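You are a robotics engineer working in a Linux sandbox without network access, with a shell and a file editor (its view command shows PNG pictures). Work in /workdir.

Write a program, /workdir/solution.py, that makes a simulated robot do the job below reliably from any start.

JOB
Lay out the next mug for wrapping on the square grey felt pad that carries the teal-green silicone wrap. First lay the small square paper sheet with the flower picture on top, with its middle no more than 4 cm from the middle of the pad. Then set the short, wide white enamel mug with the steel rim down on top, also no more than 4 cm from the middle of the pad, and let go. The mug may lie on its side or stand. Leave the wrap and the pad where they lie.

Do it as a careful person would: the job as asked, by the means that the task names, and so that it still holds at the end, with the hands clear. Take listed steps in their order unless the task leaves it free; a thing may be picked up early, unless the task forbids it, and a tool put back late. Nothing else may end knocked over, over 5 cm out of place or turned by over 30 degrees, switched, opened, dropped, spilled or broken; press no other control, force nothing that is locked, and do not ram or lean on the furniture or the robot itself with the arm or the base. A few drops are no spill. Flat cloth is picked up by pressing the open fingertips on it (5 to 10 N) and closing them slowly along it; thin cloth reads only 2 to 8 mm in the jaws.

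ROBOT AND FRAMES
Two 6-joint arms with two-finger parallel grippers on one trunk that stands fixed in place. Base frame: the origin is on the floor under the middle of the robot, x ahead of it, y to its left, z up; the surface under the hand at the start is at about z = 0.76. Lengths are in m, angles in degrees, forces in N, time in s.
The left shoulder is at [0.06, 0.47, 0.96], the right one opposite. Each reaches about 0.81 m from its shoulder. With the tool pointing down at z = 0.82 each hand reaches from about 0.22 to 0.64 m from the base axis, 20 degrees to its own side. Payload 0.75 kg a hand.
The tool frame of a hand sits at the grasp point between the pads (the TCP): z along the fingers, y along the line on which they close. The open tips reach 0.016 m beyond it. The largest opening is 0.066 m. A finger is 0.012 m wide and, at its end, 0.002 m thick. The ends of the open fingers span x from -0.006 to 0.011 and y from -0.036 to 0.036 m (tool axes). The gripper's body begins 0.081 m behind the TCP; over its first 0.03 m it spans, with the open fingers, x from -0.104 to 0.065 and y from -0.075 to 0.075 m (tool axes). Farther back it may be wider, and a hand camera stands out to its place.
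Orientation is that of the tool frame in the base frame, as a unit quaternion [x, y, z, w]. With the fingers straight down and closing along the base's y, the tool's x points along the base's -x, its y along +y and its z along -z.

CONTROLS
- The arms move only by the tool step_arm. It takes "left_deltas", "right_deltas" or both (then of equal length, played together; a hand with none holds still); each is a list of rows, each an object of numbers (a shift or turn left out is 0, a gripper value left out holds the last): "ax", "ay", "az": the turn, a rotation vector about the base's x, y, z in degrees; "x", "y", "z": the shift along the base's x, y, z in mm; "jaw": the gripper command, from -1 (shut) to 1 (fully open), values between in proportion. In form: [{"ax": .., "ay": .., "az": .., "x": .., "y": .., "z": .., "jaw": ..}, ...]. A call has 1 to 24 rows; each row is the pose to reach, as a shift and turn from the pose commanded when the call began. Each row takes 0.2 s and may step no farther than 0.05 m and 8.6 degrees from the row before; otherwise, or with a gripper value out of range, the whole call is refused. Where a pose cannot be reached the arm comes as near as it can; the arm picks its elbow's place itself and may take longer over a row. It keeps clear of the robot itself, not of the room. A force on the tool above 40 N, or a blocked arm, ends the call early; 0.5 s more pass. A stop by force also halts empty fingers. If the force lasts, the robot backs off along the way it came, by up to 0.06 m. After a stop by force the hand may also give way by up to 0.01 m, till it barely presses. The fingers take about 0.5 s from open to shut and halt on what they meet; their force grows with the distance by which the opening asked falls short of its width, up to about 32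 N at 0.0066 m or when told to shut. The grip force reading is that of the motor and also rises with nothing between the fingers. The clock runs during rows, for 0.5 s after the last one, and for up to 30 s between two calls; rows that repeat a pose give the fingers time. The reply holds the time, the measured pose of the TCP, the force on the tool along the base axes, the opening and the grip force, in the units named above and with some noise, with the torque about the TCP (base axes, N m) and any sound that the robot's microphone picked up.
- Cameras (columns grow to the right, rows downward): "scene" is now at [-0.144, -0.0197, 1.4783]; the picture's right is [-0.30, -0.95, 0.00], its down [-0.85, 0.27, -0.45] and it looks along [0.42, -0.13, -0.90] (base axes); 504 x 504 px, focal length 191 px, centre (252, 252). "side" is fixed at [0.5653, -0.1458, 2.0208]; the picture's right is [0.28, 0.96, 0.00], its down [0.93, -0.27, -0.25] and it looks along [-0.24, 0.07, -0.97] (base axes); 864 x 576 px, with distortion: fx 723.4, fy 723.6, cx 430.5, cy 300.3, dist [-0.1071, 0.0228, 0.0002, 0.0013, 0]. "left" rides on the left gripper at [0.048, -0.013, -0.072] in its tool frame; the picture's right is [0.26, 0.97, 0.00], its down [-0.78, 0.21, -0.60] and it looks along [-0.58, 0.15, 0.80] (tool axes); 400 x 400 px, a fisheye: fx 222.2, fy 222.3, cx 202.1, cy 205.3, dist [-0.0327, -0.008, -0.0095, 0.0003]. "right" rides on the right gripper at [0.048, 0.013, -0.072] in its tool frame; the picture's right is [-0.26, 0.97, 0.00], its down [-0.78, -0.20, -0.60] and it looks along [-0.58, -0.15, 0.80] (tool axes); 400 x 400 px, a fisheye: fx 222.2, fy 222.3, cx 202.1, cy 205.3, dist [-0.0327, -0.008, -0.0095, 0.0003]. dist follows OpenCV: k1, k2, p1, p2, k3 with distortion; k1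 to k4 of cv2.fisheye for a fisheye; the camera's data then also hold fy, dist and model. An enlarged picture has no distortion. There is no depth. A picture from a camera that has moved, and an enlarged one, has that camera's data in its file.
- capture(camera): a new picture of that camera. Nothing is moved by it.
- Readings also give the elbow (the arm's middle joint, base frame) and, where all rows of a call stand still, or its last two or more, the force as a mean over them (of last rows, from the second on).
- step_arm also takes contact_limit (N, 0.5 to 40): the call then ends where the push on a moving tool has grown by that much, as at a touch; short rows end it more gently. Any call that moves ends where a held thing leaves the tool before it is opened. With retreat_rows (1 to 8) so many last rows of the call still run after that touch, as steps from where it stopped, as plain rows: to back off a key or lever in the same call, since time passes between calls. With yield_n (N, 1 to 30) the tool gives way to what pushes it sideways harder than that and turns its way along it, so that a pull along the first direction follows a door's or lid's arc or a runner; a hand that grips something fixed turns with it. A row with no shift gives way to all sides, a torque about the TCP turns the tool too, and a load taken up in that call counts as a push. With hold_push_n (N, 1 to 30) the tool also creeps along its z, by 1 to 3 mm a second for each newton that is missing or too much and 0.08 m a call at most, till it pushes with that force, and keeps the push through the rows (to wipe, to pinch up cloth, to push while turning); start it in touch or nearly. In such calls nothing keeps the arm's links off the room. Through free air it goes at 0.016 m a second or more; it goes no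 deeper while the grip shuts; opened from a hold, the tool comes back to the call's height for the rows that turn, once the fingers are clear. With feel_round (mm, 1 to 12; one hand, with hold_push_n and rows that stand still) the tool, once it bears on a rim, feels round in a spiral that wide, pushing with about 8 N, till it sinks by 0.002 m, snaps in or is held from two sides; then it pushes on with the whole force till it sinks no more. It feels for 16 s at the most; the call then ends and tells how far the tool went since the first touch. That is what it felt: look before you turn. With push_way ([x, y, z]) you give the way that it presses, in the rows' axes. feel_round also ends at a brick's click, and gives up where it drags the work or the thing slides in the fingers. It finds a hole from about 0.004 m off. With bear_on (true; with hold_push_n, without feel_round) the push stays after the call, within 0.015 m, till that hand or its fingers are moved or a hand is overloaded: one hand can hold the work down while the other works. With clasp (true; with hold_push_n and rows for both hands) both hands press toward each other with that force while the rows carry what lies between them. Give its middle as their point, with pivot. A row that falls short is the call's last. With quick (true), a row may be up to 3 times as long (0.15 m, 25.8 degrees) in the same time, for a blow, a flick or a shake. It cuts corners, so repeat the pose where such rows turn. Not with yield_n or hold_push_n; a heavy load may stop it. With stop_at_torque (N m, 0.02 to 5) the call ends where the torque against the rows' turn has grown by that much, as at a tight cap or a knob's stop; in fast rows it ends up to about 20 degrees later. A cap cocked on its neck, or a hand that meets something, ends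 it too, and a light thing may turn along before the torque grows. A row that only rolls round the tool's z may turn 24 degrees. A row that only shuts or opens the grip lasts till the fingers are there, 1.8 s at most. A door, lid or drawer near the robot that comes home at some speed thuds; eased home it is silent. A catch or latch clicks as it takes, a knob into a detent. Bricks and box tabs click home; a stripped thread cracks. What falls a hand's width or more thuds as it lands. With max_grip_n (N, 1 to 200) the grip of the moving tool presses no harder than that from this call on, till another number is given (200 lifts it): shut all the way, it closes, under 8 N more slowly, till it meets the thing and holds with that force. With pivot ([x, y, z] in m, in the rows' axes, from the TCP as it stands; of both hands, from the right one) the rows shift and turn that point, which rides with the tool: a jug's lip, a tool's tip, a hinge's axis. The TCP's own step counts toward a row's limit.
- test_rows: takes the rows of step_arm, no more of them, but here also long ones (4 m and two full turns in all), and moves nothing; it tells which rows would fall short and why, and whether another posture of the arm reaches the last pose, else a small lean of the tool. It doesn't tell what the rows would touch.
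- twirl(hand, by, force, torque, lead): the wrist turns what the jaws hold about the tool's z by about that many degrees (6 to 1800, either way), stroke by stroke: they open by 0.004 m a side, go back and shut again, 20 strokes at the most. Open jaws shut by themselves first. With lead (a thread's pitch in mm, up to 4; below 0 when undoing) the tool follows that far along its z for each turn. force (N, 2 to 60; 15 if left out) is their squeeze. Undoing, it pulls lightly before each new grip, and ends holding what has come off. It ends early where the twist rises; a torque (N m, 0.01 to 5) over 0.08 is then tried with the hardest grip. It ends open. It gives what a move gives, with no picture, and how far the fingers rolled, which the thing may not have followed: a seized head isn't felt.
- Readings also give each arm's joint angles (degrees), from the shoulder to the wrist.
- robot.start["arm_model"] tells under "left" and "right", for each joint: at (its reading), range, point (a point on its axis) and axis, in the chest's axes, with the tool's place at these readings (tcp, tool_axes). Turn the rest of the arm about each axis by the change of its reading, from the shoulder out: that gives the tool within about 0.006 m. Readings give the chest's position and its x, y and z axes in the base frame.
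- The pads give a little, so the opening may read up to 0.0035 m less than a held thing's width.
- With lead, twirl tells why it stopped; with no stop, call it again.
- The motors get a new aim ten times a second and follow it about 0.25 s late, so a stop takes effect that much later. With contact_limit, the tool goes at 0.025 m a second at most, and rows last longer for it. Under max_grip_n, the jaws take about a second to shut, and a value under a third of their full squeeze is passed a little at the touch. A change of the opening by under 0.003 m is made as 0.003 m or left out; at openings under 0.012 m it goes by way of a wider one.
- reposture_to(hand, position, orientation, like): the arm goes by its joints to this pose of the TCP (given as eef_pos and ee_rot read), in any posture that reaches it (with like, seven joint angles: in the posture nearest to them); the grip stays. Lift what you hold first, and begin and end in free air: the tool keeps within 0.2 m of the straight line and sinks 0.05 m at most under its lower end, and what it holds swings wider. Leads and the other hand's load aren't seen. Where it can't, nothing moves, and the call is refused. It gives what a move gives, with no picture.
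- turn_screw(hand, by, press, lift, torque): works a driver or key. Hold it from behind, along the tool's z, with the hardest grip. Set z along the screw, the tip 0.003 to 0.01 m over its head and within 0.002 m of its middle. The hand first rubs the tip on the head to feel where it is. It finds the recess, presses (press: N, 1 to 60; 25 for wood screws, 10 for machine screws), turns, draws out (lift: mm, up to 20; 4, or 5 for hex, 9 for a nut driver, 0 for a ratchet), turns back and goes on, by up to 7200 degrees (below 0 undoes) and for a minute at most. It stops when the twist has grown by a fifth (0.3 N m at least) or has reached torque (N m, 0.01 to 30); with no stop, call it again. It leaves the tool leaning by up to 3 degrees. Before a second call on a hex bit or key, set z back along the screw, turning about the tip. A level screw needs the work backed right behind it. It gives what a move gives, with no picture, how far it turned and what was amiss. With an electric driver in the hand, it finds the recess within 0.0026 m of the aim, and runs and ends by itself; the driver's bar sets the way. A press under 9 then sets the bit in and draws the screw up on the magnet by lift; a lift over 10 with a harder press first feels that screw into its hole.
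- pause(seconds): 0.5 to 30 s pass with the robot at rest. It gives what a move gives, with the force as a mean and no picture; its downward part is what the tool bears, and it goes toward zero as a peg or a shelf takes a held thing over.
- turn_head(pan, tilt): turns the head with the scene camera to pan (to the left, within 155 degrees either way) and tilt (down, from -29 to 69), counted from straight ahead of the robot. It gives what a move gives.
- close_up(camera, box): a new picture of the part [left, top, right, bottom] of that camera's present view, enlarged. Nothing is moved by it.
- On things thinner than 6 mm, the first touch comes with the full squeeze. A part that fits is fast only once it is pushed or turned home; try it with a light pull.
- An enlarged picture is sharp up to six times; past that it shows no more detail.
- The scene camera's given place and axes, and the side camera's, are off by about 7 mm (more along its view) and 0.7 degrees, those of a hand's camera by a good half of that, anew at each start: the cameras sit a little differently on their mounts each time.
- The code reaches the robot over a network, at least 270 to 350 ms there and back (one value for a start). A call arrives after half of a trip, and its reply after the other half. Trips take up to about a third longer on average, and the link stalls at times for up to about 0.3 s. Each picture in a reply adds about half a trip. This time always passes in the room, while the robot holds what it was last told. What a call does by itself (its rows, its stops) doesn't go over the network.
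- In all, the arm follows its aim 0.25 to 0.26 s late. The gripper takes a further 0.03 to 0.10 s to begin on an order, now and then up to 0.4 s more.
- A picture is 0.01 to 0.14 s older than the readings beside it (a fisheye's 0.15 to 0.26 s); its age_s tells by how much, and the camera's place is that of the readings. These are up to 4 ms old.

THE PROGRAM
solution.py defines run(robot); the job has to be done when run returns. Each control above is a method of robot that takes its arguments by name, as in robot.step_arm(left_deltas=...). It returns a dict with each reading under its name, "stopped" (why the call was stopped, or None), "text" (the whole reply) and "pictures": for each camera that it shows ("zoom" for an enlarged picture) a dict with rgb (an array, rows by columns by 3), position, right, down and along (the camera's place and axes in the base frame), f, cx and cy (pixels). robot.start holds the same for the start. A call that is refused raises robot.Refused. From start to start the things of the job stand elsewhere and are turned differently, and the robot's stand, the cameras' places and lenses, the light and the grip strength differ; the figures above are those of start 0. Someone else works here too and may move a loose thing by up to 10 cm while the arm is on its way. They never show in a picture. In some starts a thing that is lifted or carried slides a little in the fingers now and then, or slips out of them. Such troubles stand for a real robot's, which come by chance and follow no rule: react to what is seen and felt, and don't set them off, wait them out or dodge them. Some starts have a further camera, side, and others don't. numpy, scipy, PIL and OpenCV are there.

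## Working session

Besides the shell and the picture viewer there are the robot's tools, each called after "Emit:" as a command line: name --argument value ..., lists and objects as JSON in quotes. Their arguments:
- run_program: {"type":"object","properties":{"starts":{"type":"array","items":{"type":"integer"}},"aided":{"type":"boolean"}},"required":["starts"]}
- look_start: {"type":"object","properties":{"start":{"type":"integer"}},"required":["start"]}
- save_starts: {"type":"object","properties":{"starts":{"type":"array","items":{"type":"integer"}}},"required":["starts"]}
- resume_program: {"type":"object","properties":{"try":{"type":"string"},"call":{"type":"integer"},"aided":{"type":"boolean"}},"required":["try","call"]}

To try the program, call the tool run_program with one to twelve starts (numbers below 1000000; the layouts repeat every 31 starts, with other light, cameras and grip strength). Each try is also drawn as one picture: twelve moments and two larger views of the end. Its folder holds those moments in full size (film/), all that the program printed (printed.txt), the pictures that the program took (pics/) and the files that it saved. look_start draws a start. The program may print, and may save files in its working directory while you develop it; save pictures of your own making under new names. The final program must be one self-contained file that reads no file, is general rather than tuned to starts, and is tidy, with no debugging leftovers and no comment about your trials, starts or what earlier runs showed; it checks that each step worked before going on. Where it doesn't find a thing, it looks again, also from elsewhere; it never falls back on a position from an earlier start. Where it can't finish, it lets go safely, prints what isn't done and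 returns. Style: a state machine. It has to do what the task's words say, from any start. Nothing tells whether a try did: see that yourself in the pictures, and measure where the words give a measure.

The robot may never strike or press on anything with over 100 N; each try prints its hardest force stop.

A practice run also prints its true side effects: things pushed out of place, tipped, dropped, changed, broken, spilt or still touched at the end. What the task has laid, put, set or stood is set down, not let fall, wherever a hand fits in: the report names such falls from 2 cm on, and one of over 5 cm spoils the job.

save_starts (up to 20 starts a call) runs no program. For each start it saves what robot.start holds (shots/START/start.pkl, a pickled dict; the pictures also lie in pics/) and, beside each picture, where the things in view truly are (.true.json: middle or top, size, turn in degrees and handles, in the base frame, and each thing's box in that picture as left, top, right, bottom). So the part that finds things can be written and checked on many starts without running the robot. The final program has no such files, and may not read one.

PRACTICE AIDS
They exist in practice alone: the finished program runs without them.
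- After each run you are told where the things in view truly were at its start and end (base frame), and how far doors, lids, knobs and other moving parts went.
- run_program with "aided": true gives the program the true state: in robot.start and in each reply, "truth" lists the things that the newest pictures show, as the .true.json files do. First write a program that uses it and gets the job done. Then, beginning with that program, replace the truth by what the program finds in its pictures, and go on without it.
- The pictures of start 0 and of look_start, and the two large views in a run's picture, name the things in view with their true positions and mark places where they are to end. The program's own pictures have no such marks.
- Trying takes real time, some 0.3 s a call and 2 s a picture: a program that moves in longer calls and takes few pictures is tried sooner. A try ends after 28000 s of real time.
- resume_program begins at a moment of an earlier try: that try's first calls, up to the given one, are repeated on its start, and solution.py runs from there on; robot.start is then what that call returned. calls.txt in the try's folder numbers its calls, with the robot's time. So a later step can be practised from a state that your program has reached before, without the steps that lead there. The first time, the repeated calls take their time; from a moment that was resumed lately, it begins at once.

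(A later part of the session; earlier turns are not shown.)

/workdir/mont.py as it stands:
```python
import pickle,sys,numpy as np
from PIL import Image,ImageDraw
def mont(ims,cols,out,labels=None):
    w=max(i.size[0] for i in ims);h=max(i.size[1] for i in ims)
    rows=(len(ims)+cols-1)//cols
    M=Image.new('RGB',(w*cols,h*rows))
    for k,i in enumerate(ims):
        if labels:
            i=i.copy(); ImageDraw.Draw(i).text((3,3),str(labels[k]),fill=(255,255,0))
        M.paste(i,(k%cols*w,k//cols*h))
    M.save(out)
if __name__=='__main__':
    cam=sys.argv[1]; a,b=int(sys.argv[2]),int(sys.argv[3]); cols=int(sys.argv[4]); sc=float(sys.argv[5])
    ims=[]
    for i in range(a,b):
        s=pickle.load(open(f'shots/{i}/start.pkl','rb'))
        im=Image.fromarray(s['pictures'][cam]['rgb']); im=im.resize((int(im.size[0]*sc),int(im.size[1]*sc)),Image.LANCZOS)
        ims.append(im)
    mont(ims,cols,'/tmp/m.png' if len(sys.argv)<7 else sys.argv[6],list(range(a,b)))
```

Emit:
run_program --starts '[0,31,62,93,124,155]' --aided true

```text
start 0: the program ran to its end; ended at 33 s after 26 calls; force stops 0; side effects: none; picture: runs/006_start0/film.png
truly, at the start (base frame, m): coaster transfer sheet middle [0.4, 0.21, 0.761], its own corners [[0.447, 0.262, 0.762], [0.453, 0.163, 0.761], [0.353, 0.157, 0.762], [0.347, 0.257, 0.762]], 100% lying open; pressing pad middle [0.35, -0.013, 0.766], turned 14.0 degrees; enamel mug middle [0.294, -0.311, 0.799], turned -162.0 degrees; teal silicone wrap middle [0.35, -0.013, 0.774], its own corners [[0.266, -0.098, 0.778], [0.466, -0.043, 0.778], [0.435, 0.072, 0.778], [0.234, 0.017, 0.778]], 100% lying open; teal silicone wrap hook bar middle [0.24, -0.043, 0.776], turned 15.0 degrees; teal silicone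 wrap hasp middle [0.456, 0.016, 0.786], turned to 124.1 degrees (shut 0.0, open -80.0); teal silicone wrap latch bar middle [0.457, 0.016, 0.776], turned 15.0 degrees; tumbler lid middle [0.592, 0.088, 0.768], turned -70.0 degrees; butcher paper sheet middle [0.59, -0.216, 0.76], its own corners [[0.572, -0.067, 0.76], [0.47, -0.306, 0.761], [0.609, -0.365, 0.761], [0.71, -0.126, 0.76]], 100% lying open; button guard middle [0.77, 0.18, 0.956], slid to 0.0 (shut 0.0, open 0.022); basket release button middle [0.771, 0.181, 0.95], slid to -0.0 (shut 0.0, open 0.005)
truly, at the end (base frame, m): coaster transfer sheet middle [0.398, 0.203, 0.761], its own corners [[0.446, 0.255, 0.763], [0.451, 0.155, 0.761], [0.351, 0.151, 0.761], [0.346, 0.25, 0.762]], 100% lying open; pressing pad middle [0.35, -0.013, 0.766], turned 14.0 degrees; enamel mug middle [0.294, -0.311, 0.799], turned -162.0 degrees; teal silicone wrap hasp middle [0.456, 0.016, 0.786], turned to 124.1 degrees (shut 0.0, open -80.0); teal silicone wrap latch bar middle [0.457, 0.016, 0.776], turned 15.0 degrees; tumbler lid middle [0.592, 0.088, 0.768], turned -70.0 degrees; teal silicone wrap middle [0.35, -0.013, 0.774], its own corners [[0.266, -0.098, 0.778], [0.466, -0.043, 0.778], [0.435, 0.072, 0.778], [0.234, 0.017, 0.778]], 100% lying open; teal silicone wrap hook bar middle [0.24, -0.043, 0.776], turned 15.0 degrees; trivet middle [0.63, -0.47, 0.769], turned -85.0 degrees; basket release button middle [0.771, 0.181, 0.95], slid to -0.0 (shut 0.0, open 0.005); button guard middle [0.77, 0.18, 0.956], slid to 0.0 (shut 0.0, open 0.022); coaster blank middle [0.58, -0.62, 0.762], turned -84.0 degrees; steel tumbler middle [0.739, 0.019, 0.802], turned -64.0 degrees; butcher paper sheet middle [0.59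, -0.216, 0.76], its own corners [[0.572, -0.067, 0.76], [0.47, -0.306, 0.761], [0.609, -0.365, 0.761], [0.71, -0.126, 0.76]], 100% lying open; tumbler transfer paper middle [0.745, 0.017, 0.806], its own corners [[0.684, -0.033, 0.838], [0.7, -0.051, 0.806], [0.831, 0.022, 0.812], [0.813, 0.044, 0.839]], 30% lying open; air fryer drawer middle [0.803, 0.256, 0.864], slid to 0.0 (shut 0.0, open 0.235)
truly, parts that move: teal silicone wrap hasp turns from 0 (shut) to -80 (open) degrees: 124.1 at the start, 124.1 to 124.1 on the way, 124.1 at the end; button guard slides from 0 (shut) to 22 (open) mm: 0 at the start, 0 to 0 on the way, 0 at the end; basket release button slides from 0 (shut) to 5 (open) mm: -0 at the start, -0 to -0 on the way, -0 at the end; air fryer drawer slides from 0 (shut) to 235 (open) mm: 0 at the start, 0 to 0 on the way, 0 at the end
EXP a 0 {'u': 0, 'v': 0, 'yaw': 0, 'w0': 0.02, 'w1': 0, 'f': 5}
go t 2.5 p [0.3506, -0.4181, 1.0007] rv [0.5 0.9 0.1] F [15.0, 3.6, 2.9] T [-0.14, 0.29, -0.01] op 0.066 0.0 stop None
model [0.3861244  0.21313306] 2.231216084779683
go t 6.0 p [0.3988, 0.2091, 0.8401] rv [-0.6 -0.3  0. ] F [2.3, -1.9, 5.2] T [0.26, 0.29, 0.0] op 0.066 0.0 stop None
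mount [ 0.00223455 -0.00180395 -0.00583855] 0.20898761189855009
measure q 0.988 tip [-0.0038  0.0006  0.0618] rv [ 1.66 -0.86 -8.93] roll 1.72
to t 8.4 p [0.4031, 0.21, 0.8035] rv [-2.1  0.2 10.6] F [3.0, -3.0, 6.5] T [0.26, 0.32, -0.1] op 0.066 0.1 stop None
measure q 0.993 tip [-0.0001  0.0003  0.0251] rv [-0.07 -0.79  1.37] roll -0.08
to t 10.6 p [0.4007, 0.2112, 0.7851] rv [-2.   1.4 11.8] F [-3.1, 1.7, 5.5] T [0.28, 0.32, -0.06] op 0.0204 0.1 stop None
measure q 0.993 tip [-0.0029  0.0016  0.0069] rv [-0.2   0.22  2.65] roll -0.19
to t 13.0 p [0.4014, 0.2116, 0.7782] rv [-1.6  1.5 11.7] F [-11.0, 7.8, 4.8] T [0.17, 0.37, 0.02] op 0.0204 0.0 stop None
push t 15.5 p [0.4048, 0.2092, 0.7779] rv [-2.   0.9 11.8] F [-7.6, 5.9, 9.5] T [0.04, 0.05, 0.03] op 0.0196 0.4 stop None
measure q 0.993 tip [-0.0026  0.0026 -0.0003] rv [-0.22 -0.06  2.63] roll -0.22
half t 18.9 p [0.406, 0.2089, 0.7779] rv [-2.1  0.7 11.7] F [-11.9, 7.9, 11.5] T [-0.11, -0.16, 0.02] op 0.0096 0.0 stop None
SHEET half [0.405, 0.201, 0.761] [0.763, 0.761, 0.762, 0.762] 0.763 1.0
shut t 21.7 p [0.4065, 0.2089, 0.7779] rv [-2.1  0.7 11.7] F [-6.2, 4.2, 9.9] T [-0.04, -0.08, -0.01] op 0.0 25.0 stop None
SHEET shut [0.406, 0.197, 0.761] [0.763, 0.761, 0.761, 0.762] 0.763 1.0
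lift t 25.4 p [0.3994, 0.2141, 0.8147] rv [-0.2  2.9 11.7] F [-1.3, 1.8, -8.9] T [-0.27, -0.32, 0.04] op 0.0 24.7 stop None
SHEET lift [0.398, 0.203, 0.761] [0.763, 0.761, 0.761, 0.762] 0.763 1.0
SHEET end [0.398, 0.203, 0.761] [0.763, 0.761, 0.761, 0.762] 0.763 1.0

start 31: the program ran to its end; ended at 35 s after 26 calls; force stops 0; side effects: none; picture: runs/006_start31/film.png
truly, at the start (base frame, m): coaster transfer sheet middle [0.4, 0.21, 0.761], its own corners [[0.447, 0.262, 0.762], [0.453, 0.163, 0.761], [0.353, 0.157, 0.762], [0.348, 0.257, 0.762]], 100% lying open; pressing pad middle [0.35, -0.013, 0.766], turned 14.0 degrees; enamel mug middle [0.294, -0.311, 0.799], turned -162.0 degrees; teal silicone wrap middle [0.35, -0.013, 0.774], its own corners [[0.266, -0.098, 0.778], [0.466, -0.043, 0.778], [0.435, 0.072, 0.778], [0.234, 0.017, 0.778]], 100% lying open; teal silicone wrap hasp middle [0.456, 0.016, 0.786], turned to 124.1 degrees (shut 0.0, open -80.0); teal silicone wrap latch bar middle [0.457, 0.016, 0.776], turned 15.0 degrees; teal silicone wrap hook bar middle [0.24, -0.044, 0.776], turned 15.0 degrees; butcher paper sheet middle [0.59, -0.216, 0.76], its own corners [[0.572, -0.067, 0.76], [0.47, -0.307, 0.761], [0.608, -0.365, 0.761], [0.71, -0.126, 0.76]], 100% lying open; tumbler lid middle [0.592, 0.088, 0.768], turned -70.0 degrees; button guard middle [0.77, 0.18, 0.956], slid to 0.0 (shut 0.0, open 0.022); basket release button middle [0.771, 0.181, 0.95], slid to -0.0 (shut 0.0, open 0.005); steel tumbler middle [0.739, 0.019, 0.802], turned -64.0 degrees; air fryer timer dial middle [0.797, 0.242, 1.045], turned to 0.0 degrees (shut 0.0, open 300.0); tumbler transfer paper middle [0.745, 0.016,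 0.806], its own corners [[0.684, -0.033, 0.838], [0.7, -0.051, 0.806], [0.831, 0.022, 0.812], [0.813, 0.044, 0.839]], 30% lying open; trivet middle [0.63, -0.47, 0.769], turned -85.0 degrees; air fryer drawer middle [0.803, 0.256, 0.864], slid to 0.0 (shut 0.0, open 0.235)
truly, at the end (base frame, m): coaster transfer sheet middle [0.395, 0.206, 0.761], its own corners [[0.446, 0.256, 0.762], [0.445, 0.156, 0.761], [0.345, 0.157, 0.763], [0.346, 0.257, 0.762]], 100% lying open; pressing pad middle [0.35, -0.013, 0.766], turned 14.0 degrees; enamel mug middle [0.294, -0.311, 0.799], turned -162.0 degrees; teal silicone wrap hasp middle [0.456, 0.016, 0.786], turned to 124.1 degrees (shut 0.0, open -80.0); teal silicone wrap latch bar middle [0.457, 0.016, 0.776], turned 15.0 degrees; teal silicone wrap middle [0.35, -0.013, 0.774], its own corners [[0.266, -0.098, 0.778], [0.466, -0.043, 0.778], [0.435, 0.072, 0.778], [0.234, 0.017, 0.778]], 100% lying open; tumbler lid middle [0.592, 0.088, 0.768], turned -70.0 degrees; teal silicone wrap hook bar middle [0.24, -0.044, 0.776], turned 15.0 degrees; trivet middle [0.63, -0.47, 0.769], turned -85.0 degrees; coaster blank middle [0.58, -0.62, 0.762], turned -84.0 degrees; butcher paper sheet middle [0.59, -0.216, 0.76], its own corners [[0.572, -0.067, 0.76], [0.47, -0.307, 0.761], [0.608, -0.365, 0.761], [0.71, -0.126, 0.76]], 100% lying open; steel tumbler middle [0.739, 0.019, 0.802], turned -64.0 degrees; basket release button middle [0.771, 0.181, 0.95], slid to -0.0 (shut 0.0, open 0.005); button guard middle [0.77, 0.18, 0.956], slid to 0.0 (shut 0.0, open 0.022); tumbler transfer paper middle [0.745, 0.016, 0.806], its own corners [[0.684, -0.033, 0.838], [0.7, -0.051, 0.806], [0.831, 0.022, 0.812], [0.813, 0.044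, 0.839]], 30% lying open; air fryer drawer middle [0.803, 0.256, 0.864], slid to 0.0 (shut 0.0, open 0.235)
truly, parts that move: teal silicone wrap hasp turns from 0 (shut) to -80 (open) degrees: 124.1 at the start, 124.1 to 124.1 on the way, 124.1 at the end; button guard slides from 0 (shut) to 22 (open) mm: 0 at the start, 0 to 0 on the way, 0 at the end; basket release button slides from 0 (shut) to 5 (open) mm: -0 at the start, -0 to -0 on the way, -0 at the end; air fryer timer dial turns from 0 (shut) to 300 (open) degrees: 0 at the start, 0 to 0 on the way, 0 at the end; air fryer drawer slides from 0 (shut) to 235 (open) mm: 0 at the start, 0 to 0 on the way, 0 at the end
EXP a 1 {'u': -0.035, 'v': -0.035, 'yaw': -45, 'w0': 0.018, 'w1': 0, 'f': 5}
go t 2.3 p [0.3524, -0.4179, 1.0008] rv [0.3 0.6 0.2] F [13.0, 2.6, 1.8] T [-0.02, -0.33, -0.02] op 0.0661 0.0 stop None
model [0.39459839 0.21467449] 2.936338407672731
go t 5.3 p [0.3996, 0.2084, 0.8403] rv [-0.5 -0.5 -0.2] F [2.2, -3.2, 5.5] T [0.3, 0.27, 0.01] op 0.0661 0.1 stop None
mount [-0.00309677 -0.00050054 -0.0003039 ] 0.5146087582653252
measure q 0.991 tip [-0.0025  0.0006  0.0609] rv [ 1.66 -1.27 -7.89] roll 1.74
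to t 8.3 p [0.3671, 0.1752, 0.8004] rv [ -1.7   1.9 -33.6] F [-6.2, 5.8, 5.2] T [0.3, 0.31, -0.02] op 0.0661 0.1 stop None
measure q 0.992 tip [-0.0345 -0.0306  0.0207] rv [  0.51   1.09 -41.12] roll 0.09
to t 11.0 p [0.3681, 0.1681, 0.789] rv [ -2.4   0.9 -35.1] F [-5.0, 4.3, 4.7] T [0.36, 0.28, -0.01] op 0.0177 0.0 stop None
measure q 0.995 tip [-0.0337 -0.0374  0.0094] rv [-6.000e-01  3.000e-02 -4.287e+01] roll -0.55
to t 13.6 p [0.3688, 0.1679, 0.7823] rv [ -1.9   0.7 -34.3] F [-7.1, 7.3, 4.0] T [0.0, 0.06, 0.02] op 0.0177 0.2 stop None
push t 16.1 p [0.3697, 0.1668, 0.7785] rv [ -1.9   0.3 -34.3] F [-7.9, 8.4, 9.5] T [0.03, 0.03, 0.0] op 0.0177 0.1 stop None
measure q 0.994 tip [-0.0335 -0.0371 -0.0007] rv [ -0.16  -0.45 -42.13] roll 0.02
half t 20.0 p [0.3707, 0.1649, 0.7783] rv [ -2.    0.  -34.4] F [-4.7, 3.5, 9.8] T [0.01, 0.02, -0.01] op 0.0075 0.0 stop None
SHEET half [0.4, 0.202, 0.761] [0.762, 0.761, 0.76, 0.762] 0.762 1.0
shut t 23.4 p [0.3705, 0.1645, 0.7783] rv [ -2.1  -0.1 -34.5] F [-1.5, 0.8, 11.4] T [0.14, 0.17, 0.03] op 0.0 25.6 stop None
SHEET shut [0.4, 0.202, 0.761] [0.762, 0.762, 0.76, 0.762] 0.762 1.0
lift t 27.2 p [0.3641, 0.1713, 0.8155] rv [ -0.8   2.6 -34.7] F [-1.1, 1.8, -9.4] T [-0.35, -0.29, 0.08] op 0.0 26.2 stop None
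SHEET lift [0.395, 0.206, 0.761] [0.762, 0.761, 0.763, 0.762] 0.763 1.0
SHEET end [0.395, 0.206, 0.761] [0.762, 0.761, 0.763, 0.762] 0.763 1.0

start 62: the program ran to its end; ended at 33 s after 26 calls; force stops 0; side effects: none; picture: runs/006_start62/film.png
truly, at the start (base frame, m): coaster transfer sheet middle [0.4, 0.21, 0.761], its own corners [[0.447, 0.262, 0.762], [0.453, 0.163, 0.761], [0.353, 0.157, 0.762], [0.347, 0.257, 0.762]], 100% lying open; pressing pad middle [0.35, -0.013, 0.766], turned 14.0 degrees; enamel mug middle [0.294, -0.311, 0.799], turned -162.0 degrees; teal silicone wrap middle [0.35, -0.013, 0.774], its own corners [[0.266, -0.098, 0.778], [0.466, -0.043, 0.778], [0.435, 0.072, 0.778], [0.234, 0.017, 0.778]], 100% lying open; teal silicone wrap hasp middle [0.456, 0.016, 0.786], turned to 124.1 degrees (shut 0.0, open -80.0); teal silicone wrap latch bar middle [0.457, 0.016, 0.776], turned 15.0 degrees; teal silicone wrap hook bar middle [0.24, -0.043, 0.776], turned 15.0 degrees; butcher paper sheet middle [0.59, -0.216, 0.76], its own corners [[0.572, -0.067, 0.76], [0.47, -0.306, 0.761], [0.609, -0.365, 0.761], [0.71, -0.126, 0.76]], 100% lying open; tumbler lid middle [0.592, 0.088, 0.768], turned -70.0 degrees; basket release button middle [0.771, 0.181, 0.95], slid to -0.0 (shut 0.0, open 0.005); air fryer timer dial middle [0.797, 0.242, 1.045], turned to 0.0 degrees (shut 0.0, open 300.0); steel tumbler middle [0.739, 0.019, 0.802], turned -64.0 degrees; tumbler transfer paper middle [0.745, 0.017, 0.806], its own corners [[0.684, -0.033, 0.838], [0.7, -0.051, 0.806], [0.831, 0.022, 0.812], [0.813, 0.044, 0.839]], 30% lying open; trivet middle [0.63, -0.47, 0.769], turned -85.0 degrees; air fryer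 drawer middle [0.803, 0.256, 0.864], slid to 0.0 (shut 0.0, open 0.235)
truly, at the end (base frame, m): coaster transfer sheet middle [0.395, 0.215, 0.761], its own corners [[0.446, 0.264, 0.762], [0.444, 0.165, 0.763], [0.345, 0.166, 0.768], [0.346, 0.266, 0.763]], 100% lying open; pressing pad middle [0.35, -0.013, 0.766], turned 14.0 degrees; enamel mug middle [0.294, -0.311, 0.799], turned -162.0 degrees; teal silicone wrap hasp middle [0.456, 0.016, 0.786], turned to 124.1 degrees (shut 0.0, open -80.0); teal silicone wrap latch bar middle [0.457, 0.016, 0.776], turned 15.0 degrees; teal silicone wrap middle [0.35, -0.013, 0.774], its own corners [[0.266, -0.098, 0.778], [0.466, -0.043, 0.778], [0.435, 0.072, 0.778], [0.234, 0.017, 0.778]], 100% lying open; tumbler lid middle [0.592, 0.088, 0.768], turned -70.0 degrees; teal silicone wrap hook bar middle [0.24, -0.043, 0.776], turned 15.0 degrees; trivet middle [0.63, -0.47, 0.769], turned -85.0 degrees; coaster blank middle [0.58, -0.62, 0.762], turned -84.0 degrees; butcher paper sheet middle [0.59, -0.216, 0.76], its own corners [[0.572, -0.067, 0.76], [0.47, -0.306, 0.761], [0.609, -0.365, 0.761], [0.71, -0.126, 0.76]], 100% lying open; steel tumbler middle [0.739, 0.019, 0.802], turned -64.0 degrees; tumbler transfer paper middle [0.745, 0.017, 0.806], its own corners [[0.684, -0.033, 0.838], [0.7, -0.051, 0.806], [0.831, 0.022, 0.812], [0.813, 0.044, 0.839]], 30% lying open; air fryer drawer middle [0.803, 0.256, 0.864], slid to 0.0 (shut 0.0, open 0.235)
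truly, parts that move: teal silicone wrap hasp turns from 0 (shut) to -80 (open) degrees: 124.1 at the start, 124.1 to 124.1 on the way, 124.1 at the end; basket release button slides from 0 (shut) to 5 (open) mm: -0 at the start, -0 to -0 on the way, -0 at the end; air fryer timer dial turns from 0 (shut) to 300 (open) degrees: 0 at the start, 0 to 0 on the way, 0 at the end; air fryer drawer slides from 0 (shut) to 235 (open) mm: 0 at the start, 0 to 0 on the way, 0 at the end
EXP a 2 {'u': -0.035, 'v': -0.035, 'yaw': 45, 'w0': 0.018, 'w1': 0, 'f': 5}
go t 2.4 p [0.3516, -0.4181, 1.0006] rv [0.3 0.3 0. ] F [13.5, 3.6, 1.0] T [-0.04, -0.29, 0.01] op 0.0659 0.1 stop None
model [0.39980802 0.22044567] 3.6364670270166313
go t 5.2 p [0.3996, 0.2085, 0.8404] rv [-0.6 -0.5  0.2] F [1.4, -3.2, 5.7] T [0.25, 0.26, -0.02] op 0.0659 0.1 stop None
mount [ 0.00128819  0.00097694 -0.00163221] 0.2892494235430547
measure q 0.988 tip [-0.0036 -0.0005  0.0621] rv [ 1.48 -1.49 -6.95] roll 1.57
to t 8.8 p [0.3705, 0.1777, 0.8022] rv [-2.1 -0.5 55.7] F [3.8, -2.5, 5.6] T [0.24, 0.33, 0.03] op 0.0659 0.0 stop None
measure q 0.984 tip [-0.0313 -0.0336  0.0243] rv [-1.78 -1.94 48.11] roll -2.35
to t 11.3 p [0.3658, 0.176, 0.7825] rv [ 0.   1.8 56.2] F [-11.9, 9.5, 2.4] T [-0.2, -0.34, -0.02] op 0.0178 0.0 stop None
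measure q 0.985 tip [-0.0363 -0.0353  0.0049] rv [ 0.12  0.53 48.66] roll 0.32
to t 13.4 p [0.369, 0.1752, 0.7804] rv [ 0.2  1.3 56.2] F [-10.9, 10.2, 4.2] T [-0.09, 0.02, 0.01] op 0.0178 0.1 stop None
push t 15.8 p [0.3715, 0.1727, 0.7781] rv [-0.4  1.1 56.2] F [-7.5, 7.0, 9.2] T [-0.12, 0.01, 0.03] op 0.0178 0.0 stop None
measure q 0.986 tip [-0.0323 -0.0363  0.    ] rv [-1.000e-02 -5.300e-01  4.901e+01] roll -0.22
half t 18.9 p [0.3722, 0.1722, 0.7783] rv [-0.5  0.8 56.2] F [-8.3, 8.1, 10.8] T [0.01, -0.03, -0.03] op 0.0084 2.0 stop None
SHEET half [0.399, 0.21, 0.762] [0.761, 0.76, 0.762, 0.764] 0.764 1.0
shut t 21.8 p [0.3726, 0.1718, 0.7783] rv [-0.5  1.  56.2] F [-8.3, 8.0, 9.9] T [-0.19, -0.2, -0.04] op 0.0 25.8 stop None
SHEET shut [0.399, 0.211, 0.761] [0.762, 0.761, 0.76, 0.76] 0.762 1.0
lift t 25.3 p [0.3663, 0.1777, 0.8156] rv [ 2.3  1.9 56.3] F [-1.2, 1.6, -9.5] T [-0.3, -0.29, 0.04] op 0.0 26.3 stop None
SHEET lift [0.395, 0.215, 0.761] [0.762, 0.763, 0.768, 0.763] 0.768 1.0
SHEET end [0.395, 0.215, 0.761] [0.762, 0.763, 0.768, 0.763] 0.768 1.0

start 93: the program ran to its end; ended at 33 s after 26 calls; force stops 0; side effects: none; picture: runs/006_start93/film.png
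truly, at the start (base frame, m): coaster transfer sheet middle [0.4, 0.21, 0.761], its own corners [[0.447, 0.262, 0.762], [0.453, 0.163, 0.761], [0.353, 0.157, 0.762], [0.348, 0.257, 0.762]], 100% lying open; pressing pad middle [0.35, -0.013, 0.766], turned 14.0 degrees; enamel mug middle [0.294, -0.311, 0.799], turned -162.0 degrees; teal silicone wrap hasp middle [0.456, 0.016, 0.786], turned to 124.1 degrees (shut 0.0, open -80.0); teal silicone wrap latch bar middle [0.457, 0.016, 0.776], turned 15.0 degrees; teal silicone wrap middle [0.35, -0.013, 0.774], its own corners [[0.266, -0.098, 0.778], [0.466, -0.043, 0.778], [0.435, 0.072, 0.778], [0.234, 0.017, 0.778]], 100% lying open; butcher paper sheet middle [0.59, -0.216, 0.76], its own corners [[0.572, -0.067, 0.76], [0.47, -0.307, 0.761], [0.608, -0.365, 0.761], [0.71, -0.126, 0.76]], 100% lying open; tumbler lid middle [0.592, 0.088, 0.768], turned -70.0 degrees; teal silicone wrap hook bar middle [0.24, -0.044, 0.776], turned 15.0 degrees; basket release button middle [0.771, 0.181, 0.95], slid to -0.0 (shut 0.0, open 0.005); steel tumbler middle [0.739, 0.019, 0.802], turned -64.0 degrees; trivet middle [0.63, -0.47, 0.769], turned -85.0 degrees; tumbler transfer paper middle [0.745, 0.016, 0.806], its own corners [[0.684, -0.033, 0.838], [0.7, -0.051, 0.806], [0.831, 0.022, 0.812], [0.813, 0.044, 0.839]], 30% lying open; air fryer timer dial middle [0.797, 0.242, 1.045], turned to 0.0 degrees (shut 0.0, open 300.0); air fryer drawer middle [0.803, 0.256, 0.864], slid to 0.0 (shut 0.0, open 0.235)
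truly, at the end (base frame, m): coaster transfer sheet middle [0.399, 0.215, 0.761], its own corners [[0.442, 0.271, 0.763], [0.456, 0.172, 0.761], [0.357, 0.159, 0.76], [0.344, 0.258, 0.76]], 100% lying open; pressing pad middle [0.35, -0.013, 0.766], turned 14.0 degrees; enamel mug middle [0.294, -0.311, 0.799], turned -162.0 degrees; teal silicone wrap hasp middle [0.456, 0.016, 0.786], turned to 124.1 degrees (shut 0.0, open -80.0); teal silicone wrap latch bar middle [0.457, 0.016, 0.776], turned 15.0 degrees; tumbler lid middle [0.592, 0.088, 0.768], turned -70.0 degrees; teal silicone wrap middle [0.35, -0.013, 0.774], its own corners [[0.266, -0.098, 0.778], [0.466, -0.043, 0.778], [0.435, 0.072, 0.778], [0.234, 0.017, 0.778]], 100% lying open; teal silicone wrap hook bar middle [0.24, -0.044, 0.776], turned 15.0 degrees; trivet middle [0.63, -0.47, 0.769], turned -85.0 degrees; coaster blank middle [0.58, -0.62, 0.762], turned -84.0 degrees; transfer sheet box middle [0.704, 0.491, 0.783], turned 43.0 degrees; butcher paper sheet middle [0.59, -0.216, 0.76], its own corners [[0.572, -0.067, 0.76], [0.47, -0.307, 0.761], [0.608, -0.365, 0.761], [0.71, -0.126, 0.76]], 100% lying open; air fryer drawer middle [0.803, 0.256, 0.864], slid to 0.0 (shut 0.0, open 0.235); tape dispenser middle [0.634, 0.588, 0.801], turned 43.0 degrees; steel tumbler middle [0.739, 0.019, 0.802], turned -64.0 degrees; tape drum middle [0.647, 0.6, 0.825], turned to -0.0 degrees (shut 0.0, open 360.0)
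truly, parts that move: teal silicone wrap hasp turns from 0 (shut) to -80 (open) degrees: 124.1 at the start, 124.1 to 124.1 on the way, 124.1 at the end; basket release button slides from 0 (shut) to 5 (open) mm: -0 at the start, -0 to -0 on the way, -0 at the end; air fryer timer dial turns from 0 (shut) to 300 (open) degrees: 0 at the start, 0 to 0 on the way, 0 at the end; air fryer drawer slides from 0 (shut) to 235 (open) mm: 0 at the start, 0 to 0 on the way, 0 at the end; button guard slides from 0 (shut) to 22 (open) mm: 0 at the start, 0 to 0 on the way, 0 at the end; tape drum turns from 0 (shut) to 360 (open) degrees: -0 at the start, -0 to -0 on the way, -0 at the end
EXP a 3 {'u': 0, 'v': 0.047, 'yaw': 0, 'w0': 0.024, 'w1': 0, 'f': 5}
go t 2.1 p [0.3524, -0.4165, 1.0015] rv [0.3 0.6 0.2] F [13.4, 3.1, 2.9] T [-0.07, -0.16, -0.02] op 0.0659 0.1 stop None
model [0.41281926 0.21282304] 3.1273205619443316
go t 5.0 p [0.4003, 0.2078, 0.84] rv [-0.7 -0.6 -0.2] F [2.7, -2.6, 5.7] T [0.29, 0.24, -0.04] op 0.0659 0.1 stop None
mount [-0.00155817  0.00097064  0.00438368] 0.15563573114641827
measure q 0.992 tip [-0.0025 -0.0004  0.0612] rv [ 1.83 -1.83 -7.79] roll 1.95
to t 7.3 p [0.4002, 0.2555, 0.8052] rv [-2.3  1.1 10.3] F [3.4, -2.2, 6.9] T [0.23, 0.29, -0.07] op 0.0659 0.0 stop None
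measure q 0.994 tip [-0.0036  0.0458  0.0284] rv [0.34 0.61 2.67] roll 0.36
to t 9.8 p [0.4008, 0.2584, 0.7842] rv [-2.9  0.3 11.2] F [3.7, -2.9, 6.2] T [0.26, 0.36, -0.07] op 0.0239 0.0 stop None
measure q 0.995 tip [-0.0032  0.0484  0.0079] rv [-0.19 -0.47  3.57] roll -0.21
to t 12.1 p [0.3983, 0.2599, 0.7772] rv [-2.3  1.  11.1] F [-9.7, 6.7, 7.6] T [0.2, 0.27, -0.08] op 0.0239 0.1 stop None
push t 14.5 p [0.3997, 0.2585, 0.7772] rv [-2.6  0.8 10.9] F [-9.6, 5.6, 9.8] T [0.0, 0.08, -0.03] op 0.0239 0.0 stop None
measure q 0.994 tip [-0.0052  0.05    0.001 ] rv [0.13 0.07 2.93] roll 0.13
half t 18.7 p [0.4008, 0.2573, 0.7773] rv [-2.8  0.7 10.9] F [-11.2, 6.6, 11.4] T [-0.16, -0.27, -0.01] op 0.0122 0.6 stop None
SHEET half [0.402, 0.213, 0.761] [0.762, 0.761, 0.761, 0.761] 0.762 1.0
shut t 21.5 p [0.4019, 0.2577, 0.7775] rv [-2.8  0.7 10.9] F [-5.1, 2.7, 9.3] T [-0.07, -0.08, -0.01] op 0.0 25.3 stop None
SHEET shut [0.404, 0.21, 0.762] [0.764, 0.766, 0.765, 0.76] 0.766 1.0
lift t 25.2 p [0.3942, 0.2621, 0.8169] rv [-1.3  2.9 11. ] F [-1.2, 1.2, -10.1] T [-0.27, -0.33, 0.06] op 0.0 25.8 stop None
SHEET lift [0.399, 0.215, 0.761] [0.763, 0.761, 0.76, 0.76] 0.764 1.0
SHEET end [0.399, 0.215, 0.761] [0.763, 0.761, 0.76, 0.76] 0.764 1.0

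start 124: the program ran to its end; ended at 33 s after 26 calls; force stops 0; side effects: none; picture: runs/006_start124/film.png
truly, at the start (base frame, m): coaster transfer sheet middle [0.4, 0.21, 0.761], its own corners [[0.447, 0.262, 0.762], [0.453, 0.163, 0.761], [0.353, 0.157, 0.762], [0.348, 0.257, 0.762]], 100% lying open; pressing pad middle [0.35, -0.013, 0.766], turned 14.0 degrees; enamel mug middle [0.294, -0.311, 0.799], turned -162.0 degrees; teal silicone wrap middle [0.35, -0.013, 0.774], its own corners [[0.266, -0.098, 0.778], [0.466, -0.043, 0.778], [0.435, 0.072, 0.778], [0.234, 0.017, 0.778]], 100% lying open; teal silicone wrap hasp middle [0.456, 0.016, 0.786], turned to 124.1 degrees (shut 0.0, open -80.0); teal silicone wrap latch bar middle [0.457, 0.016, 0.776], turned 15.0 degrees; teal silicone wrap hook bar middle [0.24, -0.044, 0.776], turned 15.0 degrees; butcher paper sheet middle [0.59, -0.216, 0.76], its own corners [[0.572, -0.067, 0.76], [0.47, -0.307, 0.761], [0.608, -0.365, 0.761], [0.71, -0.126, 0.76]], 100% lying open; tumbler lid middle [0.592, 0.088, 0.768], turned -70.0 degrees; steel tumbler middle [0.739, 0.019, 0.802], turned -64.0 degrees; tumbler transfer paper middle [0.745, 0.016, 0.806], its own corners [[0.684, -0.033, 0.838], [0.7, -0.051, 0.806], [0.831, 0.022, 0.812], [0.813, 0.044, 0.839]], 30% lying open; trivet middle [0.63, -0.47, 0.769], turned -85.0 degrees; button guard middle [0.77, 0.18, 0.956], slid to 0.0 (shut 0.0, open 0.022); basket release button middle [0.771, 0.181, 0.95], slid to -0.0 (shut 0.0, open 0.005)
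truly, at the end (base frame, m): coaster transfer sheet middle [0.397, 0.211, 0.762], its own corners [[0.448, 0.259, 0.762], [0.445, 0.16, 0.762], [0.346, 0.164, 0.77], [0.349, 0.262, 0.77]], 100% lying open; pressing pad middle [0.35, -0.013, 0.766], turned 14.0 degrees; enamel mug middle [0.294, -0.311, 0.799], turned -162.0 degrees; teal silicone wrap hasp middle [0.456, 0.016, 0.786], turned to 124.1 degrees (shut 0.0, open -80.0); teal silicone wrap latch bar middle [0.457, 0.016, 0.776], turned 15.0 degrees; teal silicone wrap middle [0.35, -0.013, 0.774], its own corners [[0.266, -0.098, 0.778], [0.466, -0.043, 0.778], [0.435, 0.072, 0.778], [0.234, 0.017, 0.778]], 100% lying open; tumbler lid middle [0.592, 0.088, 0.768], turned -70.0 degrees; teal silicone wrap hook bar middle [0.24, -0.044, 0.776], turned 15.0 degrees; trivet middle [0.63, -0.47, 0.769], turned -85.0 degrees; coaster blank middle [0.58, -0.62, 0.762], turned -84.0 degrees; butcher paper sheet middle [0.59, -0.216, 0.76], its own corners [[0.572, -0.067, 0.76], [0.47, -0.307, 0.761], [0.608, -0.365, 0.761], [0.71, -0.126, 0.76]], 100% lying open; basket release button middle [0.771, 0.181, 0.95], slid to -0.0 (shut 0.0, open 0.005); button guard middle [0.77, 0.18, 0.956], slid to 0.0 (shut 0.0, open 0.022); steel tumbler middle [0.739, 0.019, 0.802], turned -64.0 degrees; tumbler transfer paper middle [0.745, 0.016, 0.806], its own corners [[0.684, -0.033, 0.838], [0.7, -0.051, 0.806], [0.831, 0.022, 0.812], [0.813, 0.044, 0.839]], 30% lying open; air fryer drawer middle [0.803, 0.256, 0.864], slid to 0.0 (shut 0.0, open 0.235)
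truly, parts that move: teal silicone wrap hasp turns from 0 (shut) to -80 (open) degrees: 124.1 at the start, 124.1 to 124.1 on the way, 124.1 at the end; button guard slides from 0 (shut) to 22 (open) mm: 0 at the start, 0 to 0 on the way, 0 at the end; basket release button slides from 0 (shut) to 5 (open) mm: -0 at the start, -0 to -0 on the way, -0 at the end; air fryer drawer slides from 0 (shut) to 235 (open) mm: 0 at the start, 0 to 0 on the way, 0 at the end
EXP a 4 {'u': -0.042, 'v': 0, 'yaw': 0, 'w0': 0.018, 'w1': 0, 'f': 5}
go t 2.3 p [0.3541, -0.4186, 1.0] rv [0.2 0.3 0. ] F [12.8, 2.8, 1.4] T [-0.04, -0.35, -0.05] op 0.0659 0.1 stop None
model [0.38626194 0.21418897] 2.9366528951486615
go t 5.4 p [0.3996, 0.2097, 0.8398] rv [-0.6 -0.6  0.2] F [2.5, -2.2, 6.3] T [0.27, 0.29, -0.04] op 0.0659 0.1 stop None
mount [-0.00093782 -0.00030343  0.00056197] 0.3660971725101092
measure q 0.988 tip [-0.0033  0.0014  0.0617] rv [ 1.37 -1.68 -7.52] roll 1.47
to t 7.7 p [0.3629, 0.2092, 0.8022] rv [-2.   1.  10.3] F [2.8, -1.6, 5.5] T [0.27, 0.3, -0.1] op 0.0659 0.0 stop None
measure q 0.987 tip [-0.0395  0.0008  0.0241] rv [-0.43 -0.21  2.43] roll -0.44
to t 10.2 p [0.3579, 0.2064, 0.7856] rv [-1.3  1.6 11.1] F [-1.4, 2.6, 5.7] T [0.28, 0.35, -0.06] op 0.0176 0.1 stop None
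measure q 0.978 tip [-0.0459 -0.0017  0.0086] rv [-0.5   0.65  2.9 ] roll -0.48
to t 12.7 p [0.3588, 0.208, 0.7782] rv [-0.7  1.3 11.1] F [-8.4, 7.3, 6.3] T [0.23, 0.4, 0.03] op 0.0176 0.1 stop None
push t 15.1 p [0.3616, 0.2057, 0.7779] rv [-1.3  0.7 11.1] F [-7.4, 6.5, 10.7] T [0.11, 0.27, 0.0] op 0.0176 0.1 stop None
measure q 0.974 tip [-0.0447 -0.0002  0.0004] rv [-0.41 -0.58  2.85] roll -0.42
half t 18.7 p [0.3625, 0.2049, 0.7779] rv [-1.4  0.3 11. ] F [-6.4, 6.6, 9.7] T [-0.14, -0.08, 0.01] op 0.009 0.1 stop None
SHEET half [0.403, 0.209, 0.768] [0.775, 0.779, 0.767, 0.764] 0.779 1.0
shut t 21.7 p [0.3627, 0.2047, 0.7778] rv [-1.4  0.3 11. ] F [-7.6, 6.3, 10.8] T [-0.13, -0.16, -0.04] op 0.0 25.6 stop None
SHEET shut [0.403, 0.209, 0.769] [0.778, 0.784, 0.768, 0.763] 0.784 1.0
lift t 25.2 p [0.3567, 0.2098, 0.8169] rv [ 0.6  2.3 11. ] F [-1.6, 1.4, -9.7] T [-0.33, -0.26, 0.03] op 0.0 26.1 stop None
SHEET lift [0.397, 0.211, 0.762] [0.762, 0.762, 0.77, 0.77] 0.77 1.0
SHEET end [0.397, 0.211, 0.762] [0.762, 0.762, 0.77, 0.77] 0.77 1.0

start 155: the program ran to its end; ended at 32 s after 26 calls; force stops 0; side effects: none; picture: runs/006_start155/film.png
truly, at the start (base frame, m): coaster transfer sheet middle [0.4, 0.21, 0.761], its own corners [[0.447, 0.262, 0.762], [0.453, 0.163, 0.761], [0.353, 0.157, 0.762], [0.347, 0.257, 0.762]], 100% lying open; pressing pad middle [0.35, -0.013, 0.766], turned 14.0 degrees; enamel mug middle [0.294, -0.311, 0.799], turned -162.0 degrees; teal silicone wrap hasp middle [0.456, 0.016, 0.786], turned to 124.1 degrees (shut 0.0, open -80.0); teal silicone wrap latch bar middle [0.457, 0.016, 0.776], turned 15.0 degrees; teal silicone wrap middle [0.35, -0.013, 0.774], its own corners [[0.266, -0.098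, 0.778], [0.466, -0.043, 0.778], [0.435, 0.072, 0.778], [0.234, 0.017, 0.778]], 100% lying open; tumbler lid middle [0.592, 0.088, 0.768], turned -70.0 degrees; teal silicone wrap hook bar middle [0.24, -0.043, 0.776], turned 15.0 degrees; butcher paper sheet middle [0.59, -0.216, 0.76], its own corners [[0.572, -0.067, 0.76], [0.47, -0.306, 0.761], [0.609, -0.365, 0.761], [0.71, -0.126, 0.76]], 100% lying open; steel tumbler middle [0.739, 0.019, 0.802], turned -64.0 degrees; button guard middle [0.77, 0.18, 0.956], slid to 0.0 (shut 0.0, open 0.022); basket release button middle [0.771, 0.181, 0.95], slid to -0.0 (shut 0.0, open 0.005); tumbler transfer paper middle [0.745, 0.017, 0.806], its own corners [[0.684, -0.033, 0.838], [0.7, -0.051, 0.806], [0.831, 0.022, 0.812], [0.813, 0.044, 0.839]], 30% lying open; air fryer timer dial middle [0.797, 0.242, 1.045], turned to 0.0 degrees (shut 0.0, open 300.0); air fryer drawer middle [0.803, 0.256, 0.864], slid to 0.0 (shut 0.0, open 0.235); trivet middle [0.63, -0.47, 0.769], turned -85.0 degrees
truly, at the end (base frame, m): coaster transfer sheet middle [0.399, 0.193, 0.761], its own corners [[0.446, 0.246, 0.762], [0.452, 0.146, 0.761], [0.352, 0.141, 0.762], [0.346, 0.24, 0.762]], 100% lying open; pressing pad middle [0.35, -0.013, 0.766], turned 14.0 degrees; enamel mug middle [0.294, -0.311, 0.799], turned -162.0 degrees; teal silicone wrap hasp middle [0.456, 0.016, 0.786], turned to 124.1 degrees (shut 0.0, open -80.0); teal silicone wrap latch bar middle [0.457, 0.016, 0.776], turned 15.0 degrees; tumbler lid middle [0.592, 0.088, 0.768], turned -70.0 degrees; teal silicone wrap middle [0.35, -0.013, 0.774], its own corners [[0.266, -0.098, 0.778], [0.466, -0.043, 0.778], [0.435, 0.072, 0.778], [0.234, 0.017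, 0.778]], 100% lying open; teal silicone wrap hook bar middle [0.24, -0.043, 0.776], turned 15.0 degrees; trivet middle [0.63, -0.47, 0.769], turned -85.0 degrees; basket release button middle [0.771, 0.181, 0.95], slid to -0.0 (shut 0.0, open 0.005); button guard middle [0.77, 0.18, 0.956], slid to 0.0 (shut 0.0, open 0.022); coaster blank middle [0.58, -0.62, 0.762], turned -84.0 degrees; steel tumbler middle [0.739, 0.019, 0.802], turned -64.0 degrees; butcher paper sheet middle [0.59, -0.216, 0.76], its own corners [[0.572, -0.067, 0.76], [0.47, -0.306, 0.761], [0.609, -0.365, 0.761], [0.71, -0.126, 0.76]], 100% lying open; tumbler transfer paper middle [0.745, 0.017, 0.806], its own corners [[0.684, -0.033, 0.838], [0.7, -0.051, 0.806], [0.831, 0.022, 0.812], [0.813, 0.044, 0.839]], 30% lying open; air fryer drawer middle [0.803, 0.256, 0.864], slid to 0.0 (shut 0.0, open 0.235)
truly, parts that move: teal silicone wrap hasp turns from 0 (shut) to -80 (open) degrees: 124.1 at the start, 124.1 to 124.1 on the way, 124.1 at the end; button guard slides from 0 (shut) to 22 (open) mm: 0 at the start, 0 to 0 on the way, 0 at the end; basket release button slides from 0 (shut) to 5 (open) mm: -0 at the start, -0 to -0 on the way, -0 at the end; air fryer timer dial turns from 0 (shut) to 300 (open) degrees: 0 at the start, 0 to 0 on the way, 0 at the end; air fryer drawer slides from 0 (shut) to 235 (open) mm: 0 at the start, 0 to 0 on the way, 0 at the end
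EXP a 5 {'u': 0, 'v': 0, 'yaw': 0, 'w0': 0.05, 'w1': 0.014, 'f': 7}
go t 2.1 p [0.3503, -0.4171, 1.0002] rv [0.3 1.1 0. ] F [13.5, 2.1, 3.9] T [-0.13, 0.29, 0.0] op 0.066 0.1 stop None
model [0.39885192 0.19551652] 3.1582962164833814
go t 5.0 p [0.3954, 0.2098, 0.8271] rv [0.3 0.7 0.3] F [12.0, -11.1, -3.9] T [0.22, 0.3, 0.01] op 0.066 0.0 stop None
mount [ 0.00265712  0.00191173 -0.00126295] 0.576488637132968
measure q 0.993 tip [-0.0077  0.0016  0.0487] rv [ 2.76 -0.82 -7.02] roll 2.8
to t 7.3 p [0.4068, 0.2084, 0.818] rv [-3.4 -0.1  9.6] F [1.0, -1.4, 5.6] T [0.32, 0.3, -0.08] op 0.066 0.2 stop None
measure q 0.993 tip [ 0.0032 -0.0014  0.0393] rv [-1.23 -2.02  2.04] roll -1.26
to t 9.9 p [0.4019, 0.2122, 0.7837] rv [-1.8  2.2 11.2] F [-9.6, 5.2, 5.0] T [0.23, 0.26, -0.01] op 0.05 0.1 stop None
measure q 0.994 tip [-0.0023  0.0029  0.0057] rv [-0.22  0.51  3.57] roll -0.2
to t 12.2 p [0.4045, 0.2113, 0.78] rv [-1.5  2.1 11.4] F [-11.4, 8.4, 4.7] T [0.13, 0.25, 0.02] op 0.05 0.1 stop None
push t 14.7 p [0.4072, 0.2093, 0.7779] rv [-1.8  1.4 11.2] F [-9.3, 8.4, 11.1] T [0.28, 0.26, 0.08] op 0.0504 0.5 stop None
measure q 0.993 tip [0.0006 0.0019 0.0002] rv [ 0.79 -0.24  3.86] roll 0.78
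half t 17.7 p [0.4088, 0.2086, 0.7778] rv [-1.8  0.9 11.2] F [-3.7, 4.0, 13.3] T [0.41, 0.49, 0.0] op 0.032 0.9 stop None
SHEET half [0.405, 0.198, 0.761] [0.762, 0.761, 0.762, 0.762] 0.762 1.0
shut t 20.6 p [0.4096, 0.2088, 0.7778] rv [-2.   1.  11.2] F [-4.5, 5.8, 11.5] T [0.0, -0.02, 0.0] op 0.0132 1.5 stop None
SHEET shut [0.406, 0.189, 0.761] [0.762, 0.761, 0.762, 0.762] 0.762 1.0
lift t 24.2 p [0.4007, 0.2133, 0.8146] rv [-0.2  3.2 11.1] F [-0.3, 1.5, -10.6] T [-0.26, -0.31, 0.0] op 0.0128 0.1 stop None
SHEET lift [0.399, 0.193, 0.761] [0.762, 0.761, 0.762, 0.762] 0.762 1.0
SHEET end [0.399, 0.193, 0.761] [0.762, 0.761, 0.762, 0.762] 0.762 1.0
```

```bash
cd /workdir; cat > mz.py <<'E'
import sys,glob,os
from PIL import Image
from mont import mont
ims=[];lab=[]
sz=int(sys.argv[3]);crop=eval(sys.argv[4]) if len(sys.argv)>4 else None
pats=sys.argv[2].split(',')
for d in sys.argv[1].split(','):
  for dd in sorted(glob.glob('runs/'+d),key=lambda s:(s[:8],int(s.split('start')[1]))):
    for p in pats:
        fs=sorted(glob.glob(f'{dd}/{p}'))
        i=Image.open(fs[0]).convert('RGB') if fs else Image.new('RGB',(100,100))
        if crop: i=i.crop([c*i.size[0] for c in crop])
        k=sz/max(i.size); ims.append(i.resize((int(i.size[0]*k),int(i.size[1]*k)),Image.LANCZOS)); lab.append(dd[5:]+' '+(os.path.basename(fs[0]) if fs else ''))
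mont(ims,int(sys.argv[5]) if len(sys.argv)>5 else len(pats),'/tmp/m.png',lab)
E
python3 mz.py '006_start62,006_start93,006_start124' 'x06*png,x07*png,x08*png,x09*png,x10*png' 380 '(0.15,0.15,0.85,0.85)'
```

```text
(no output)
```

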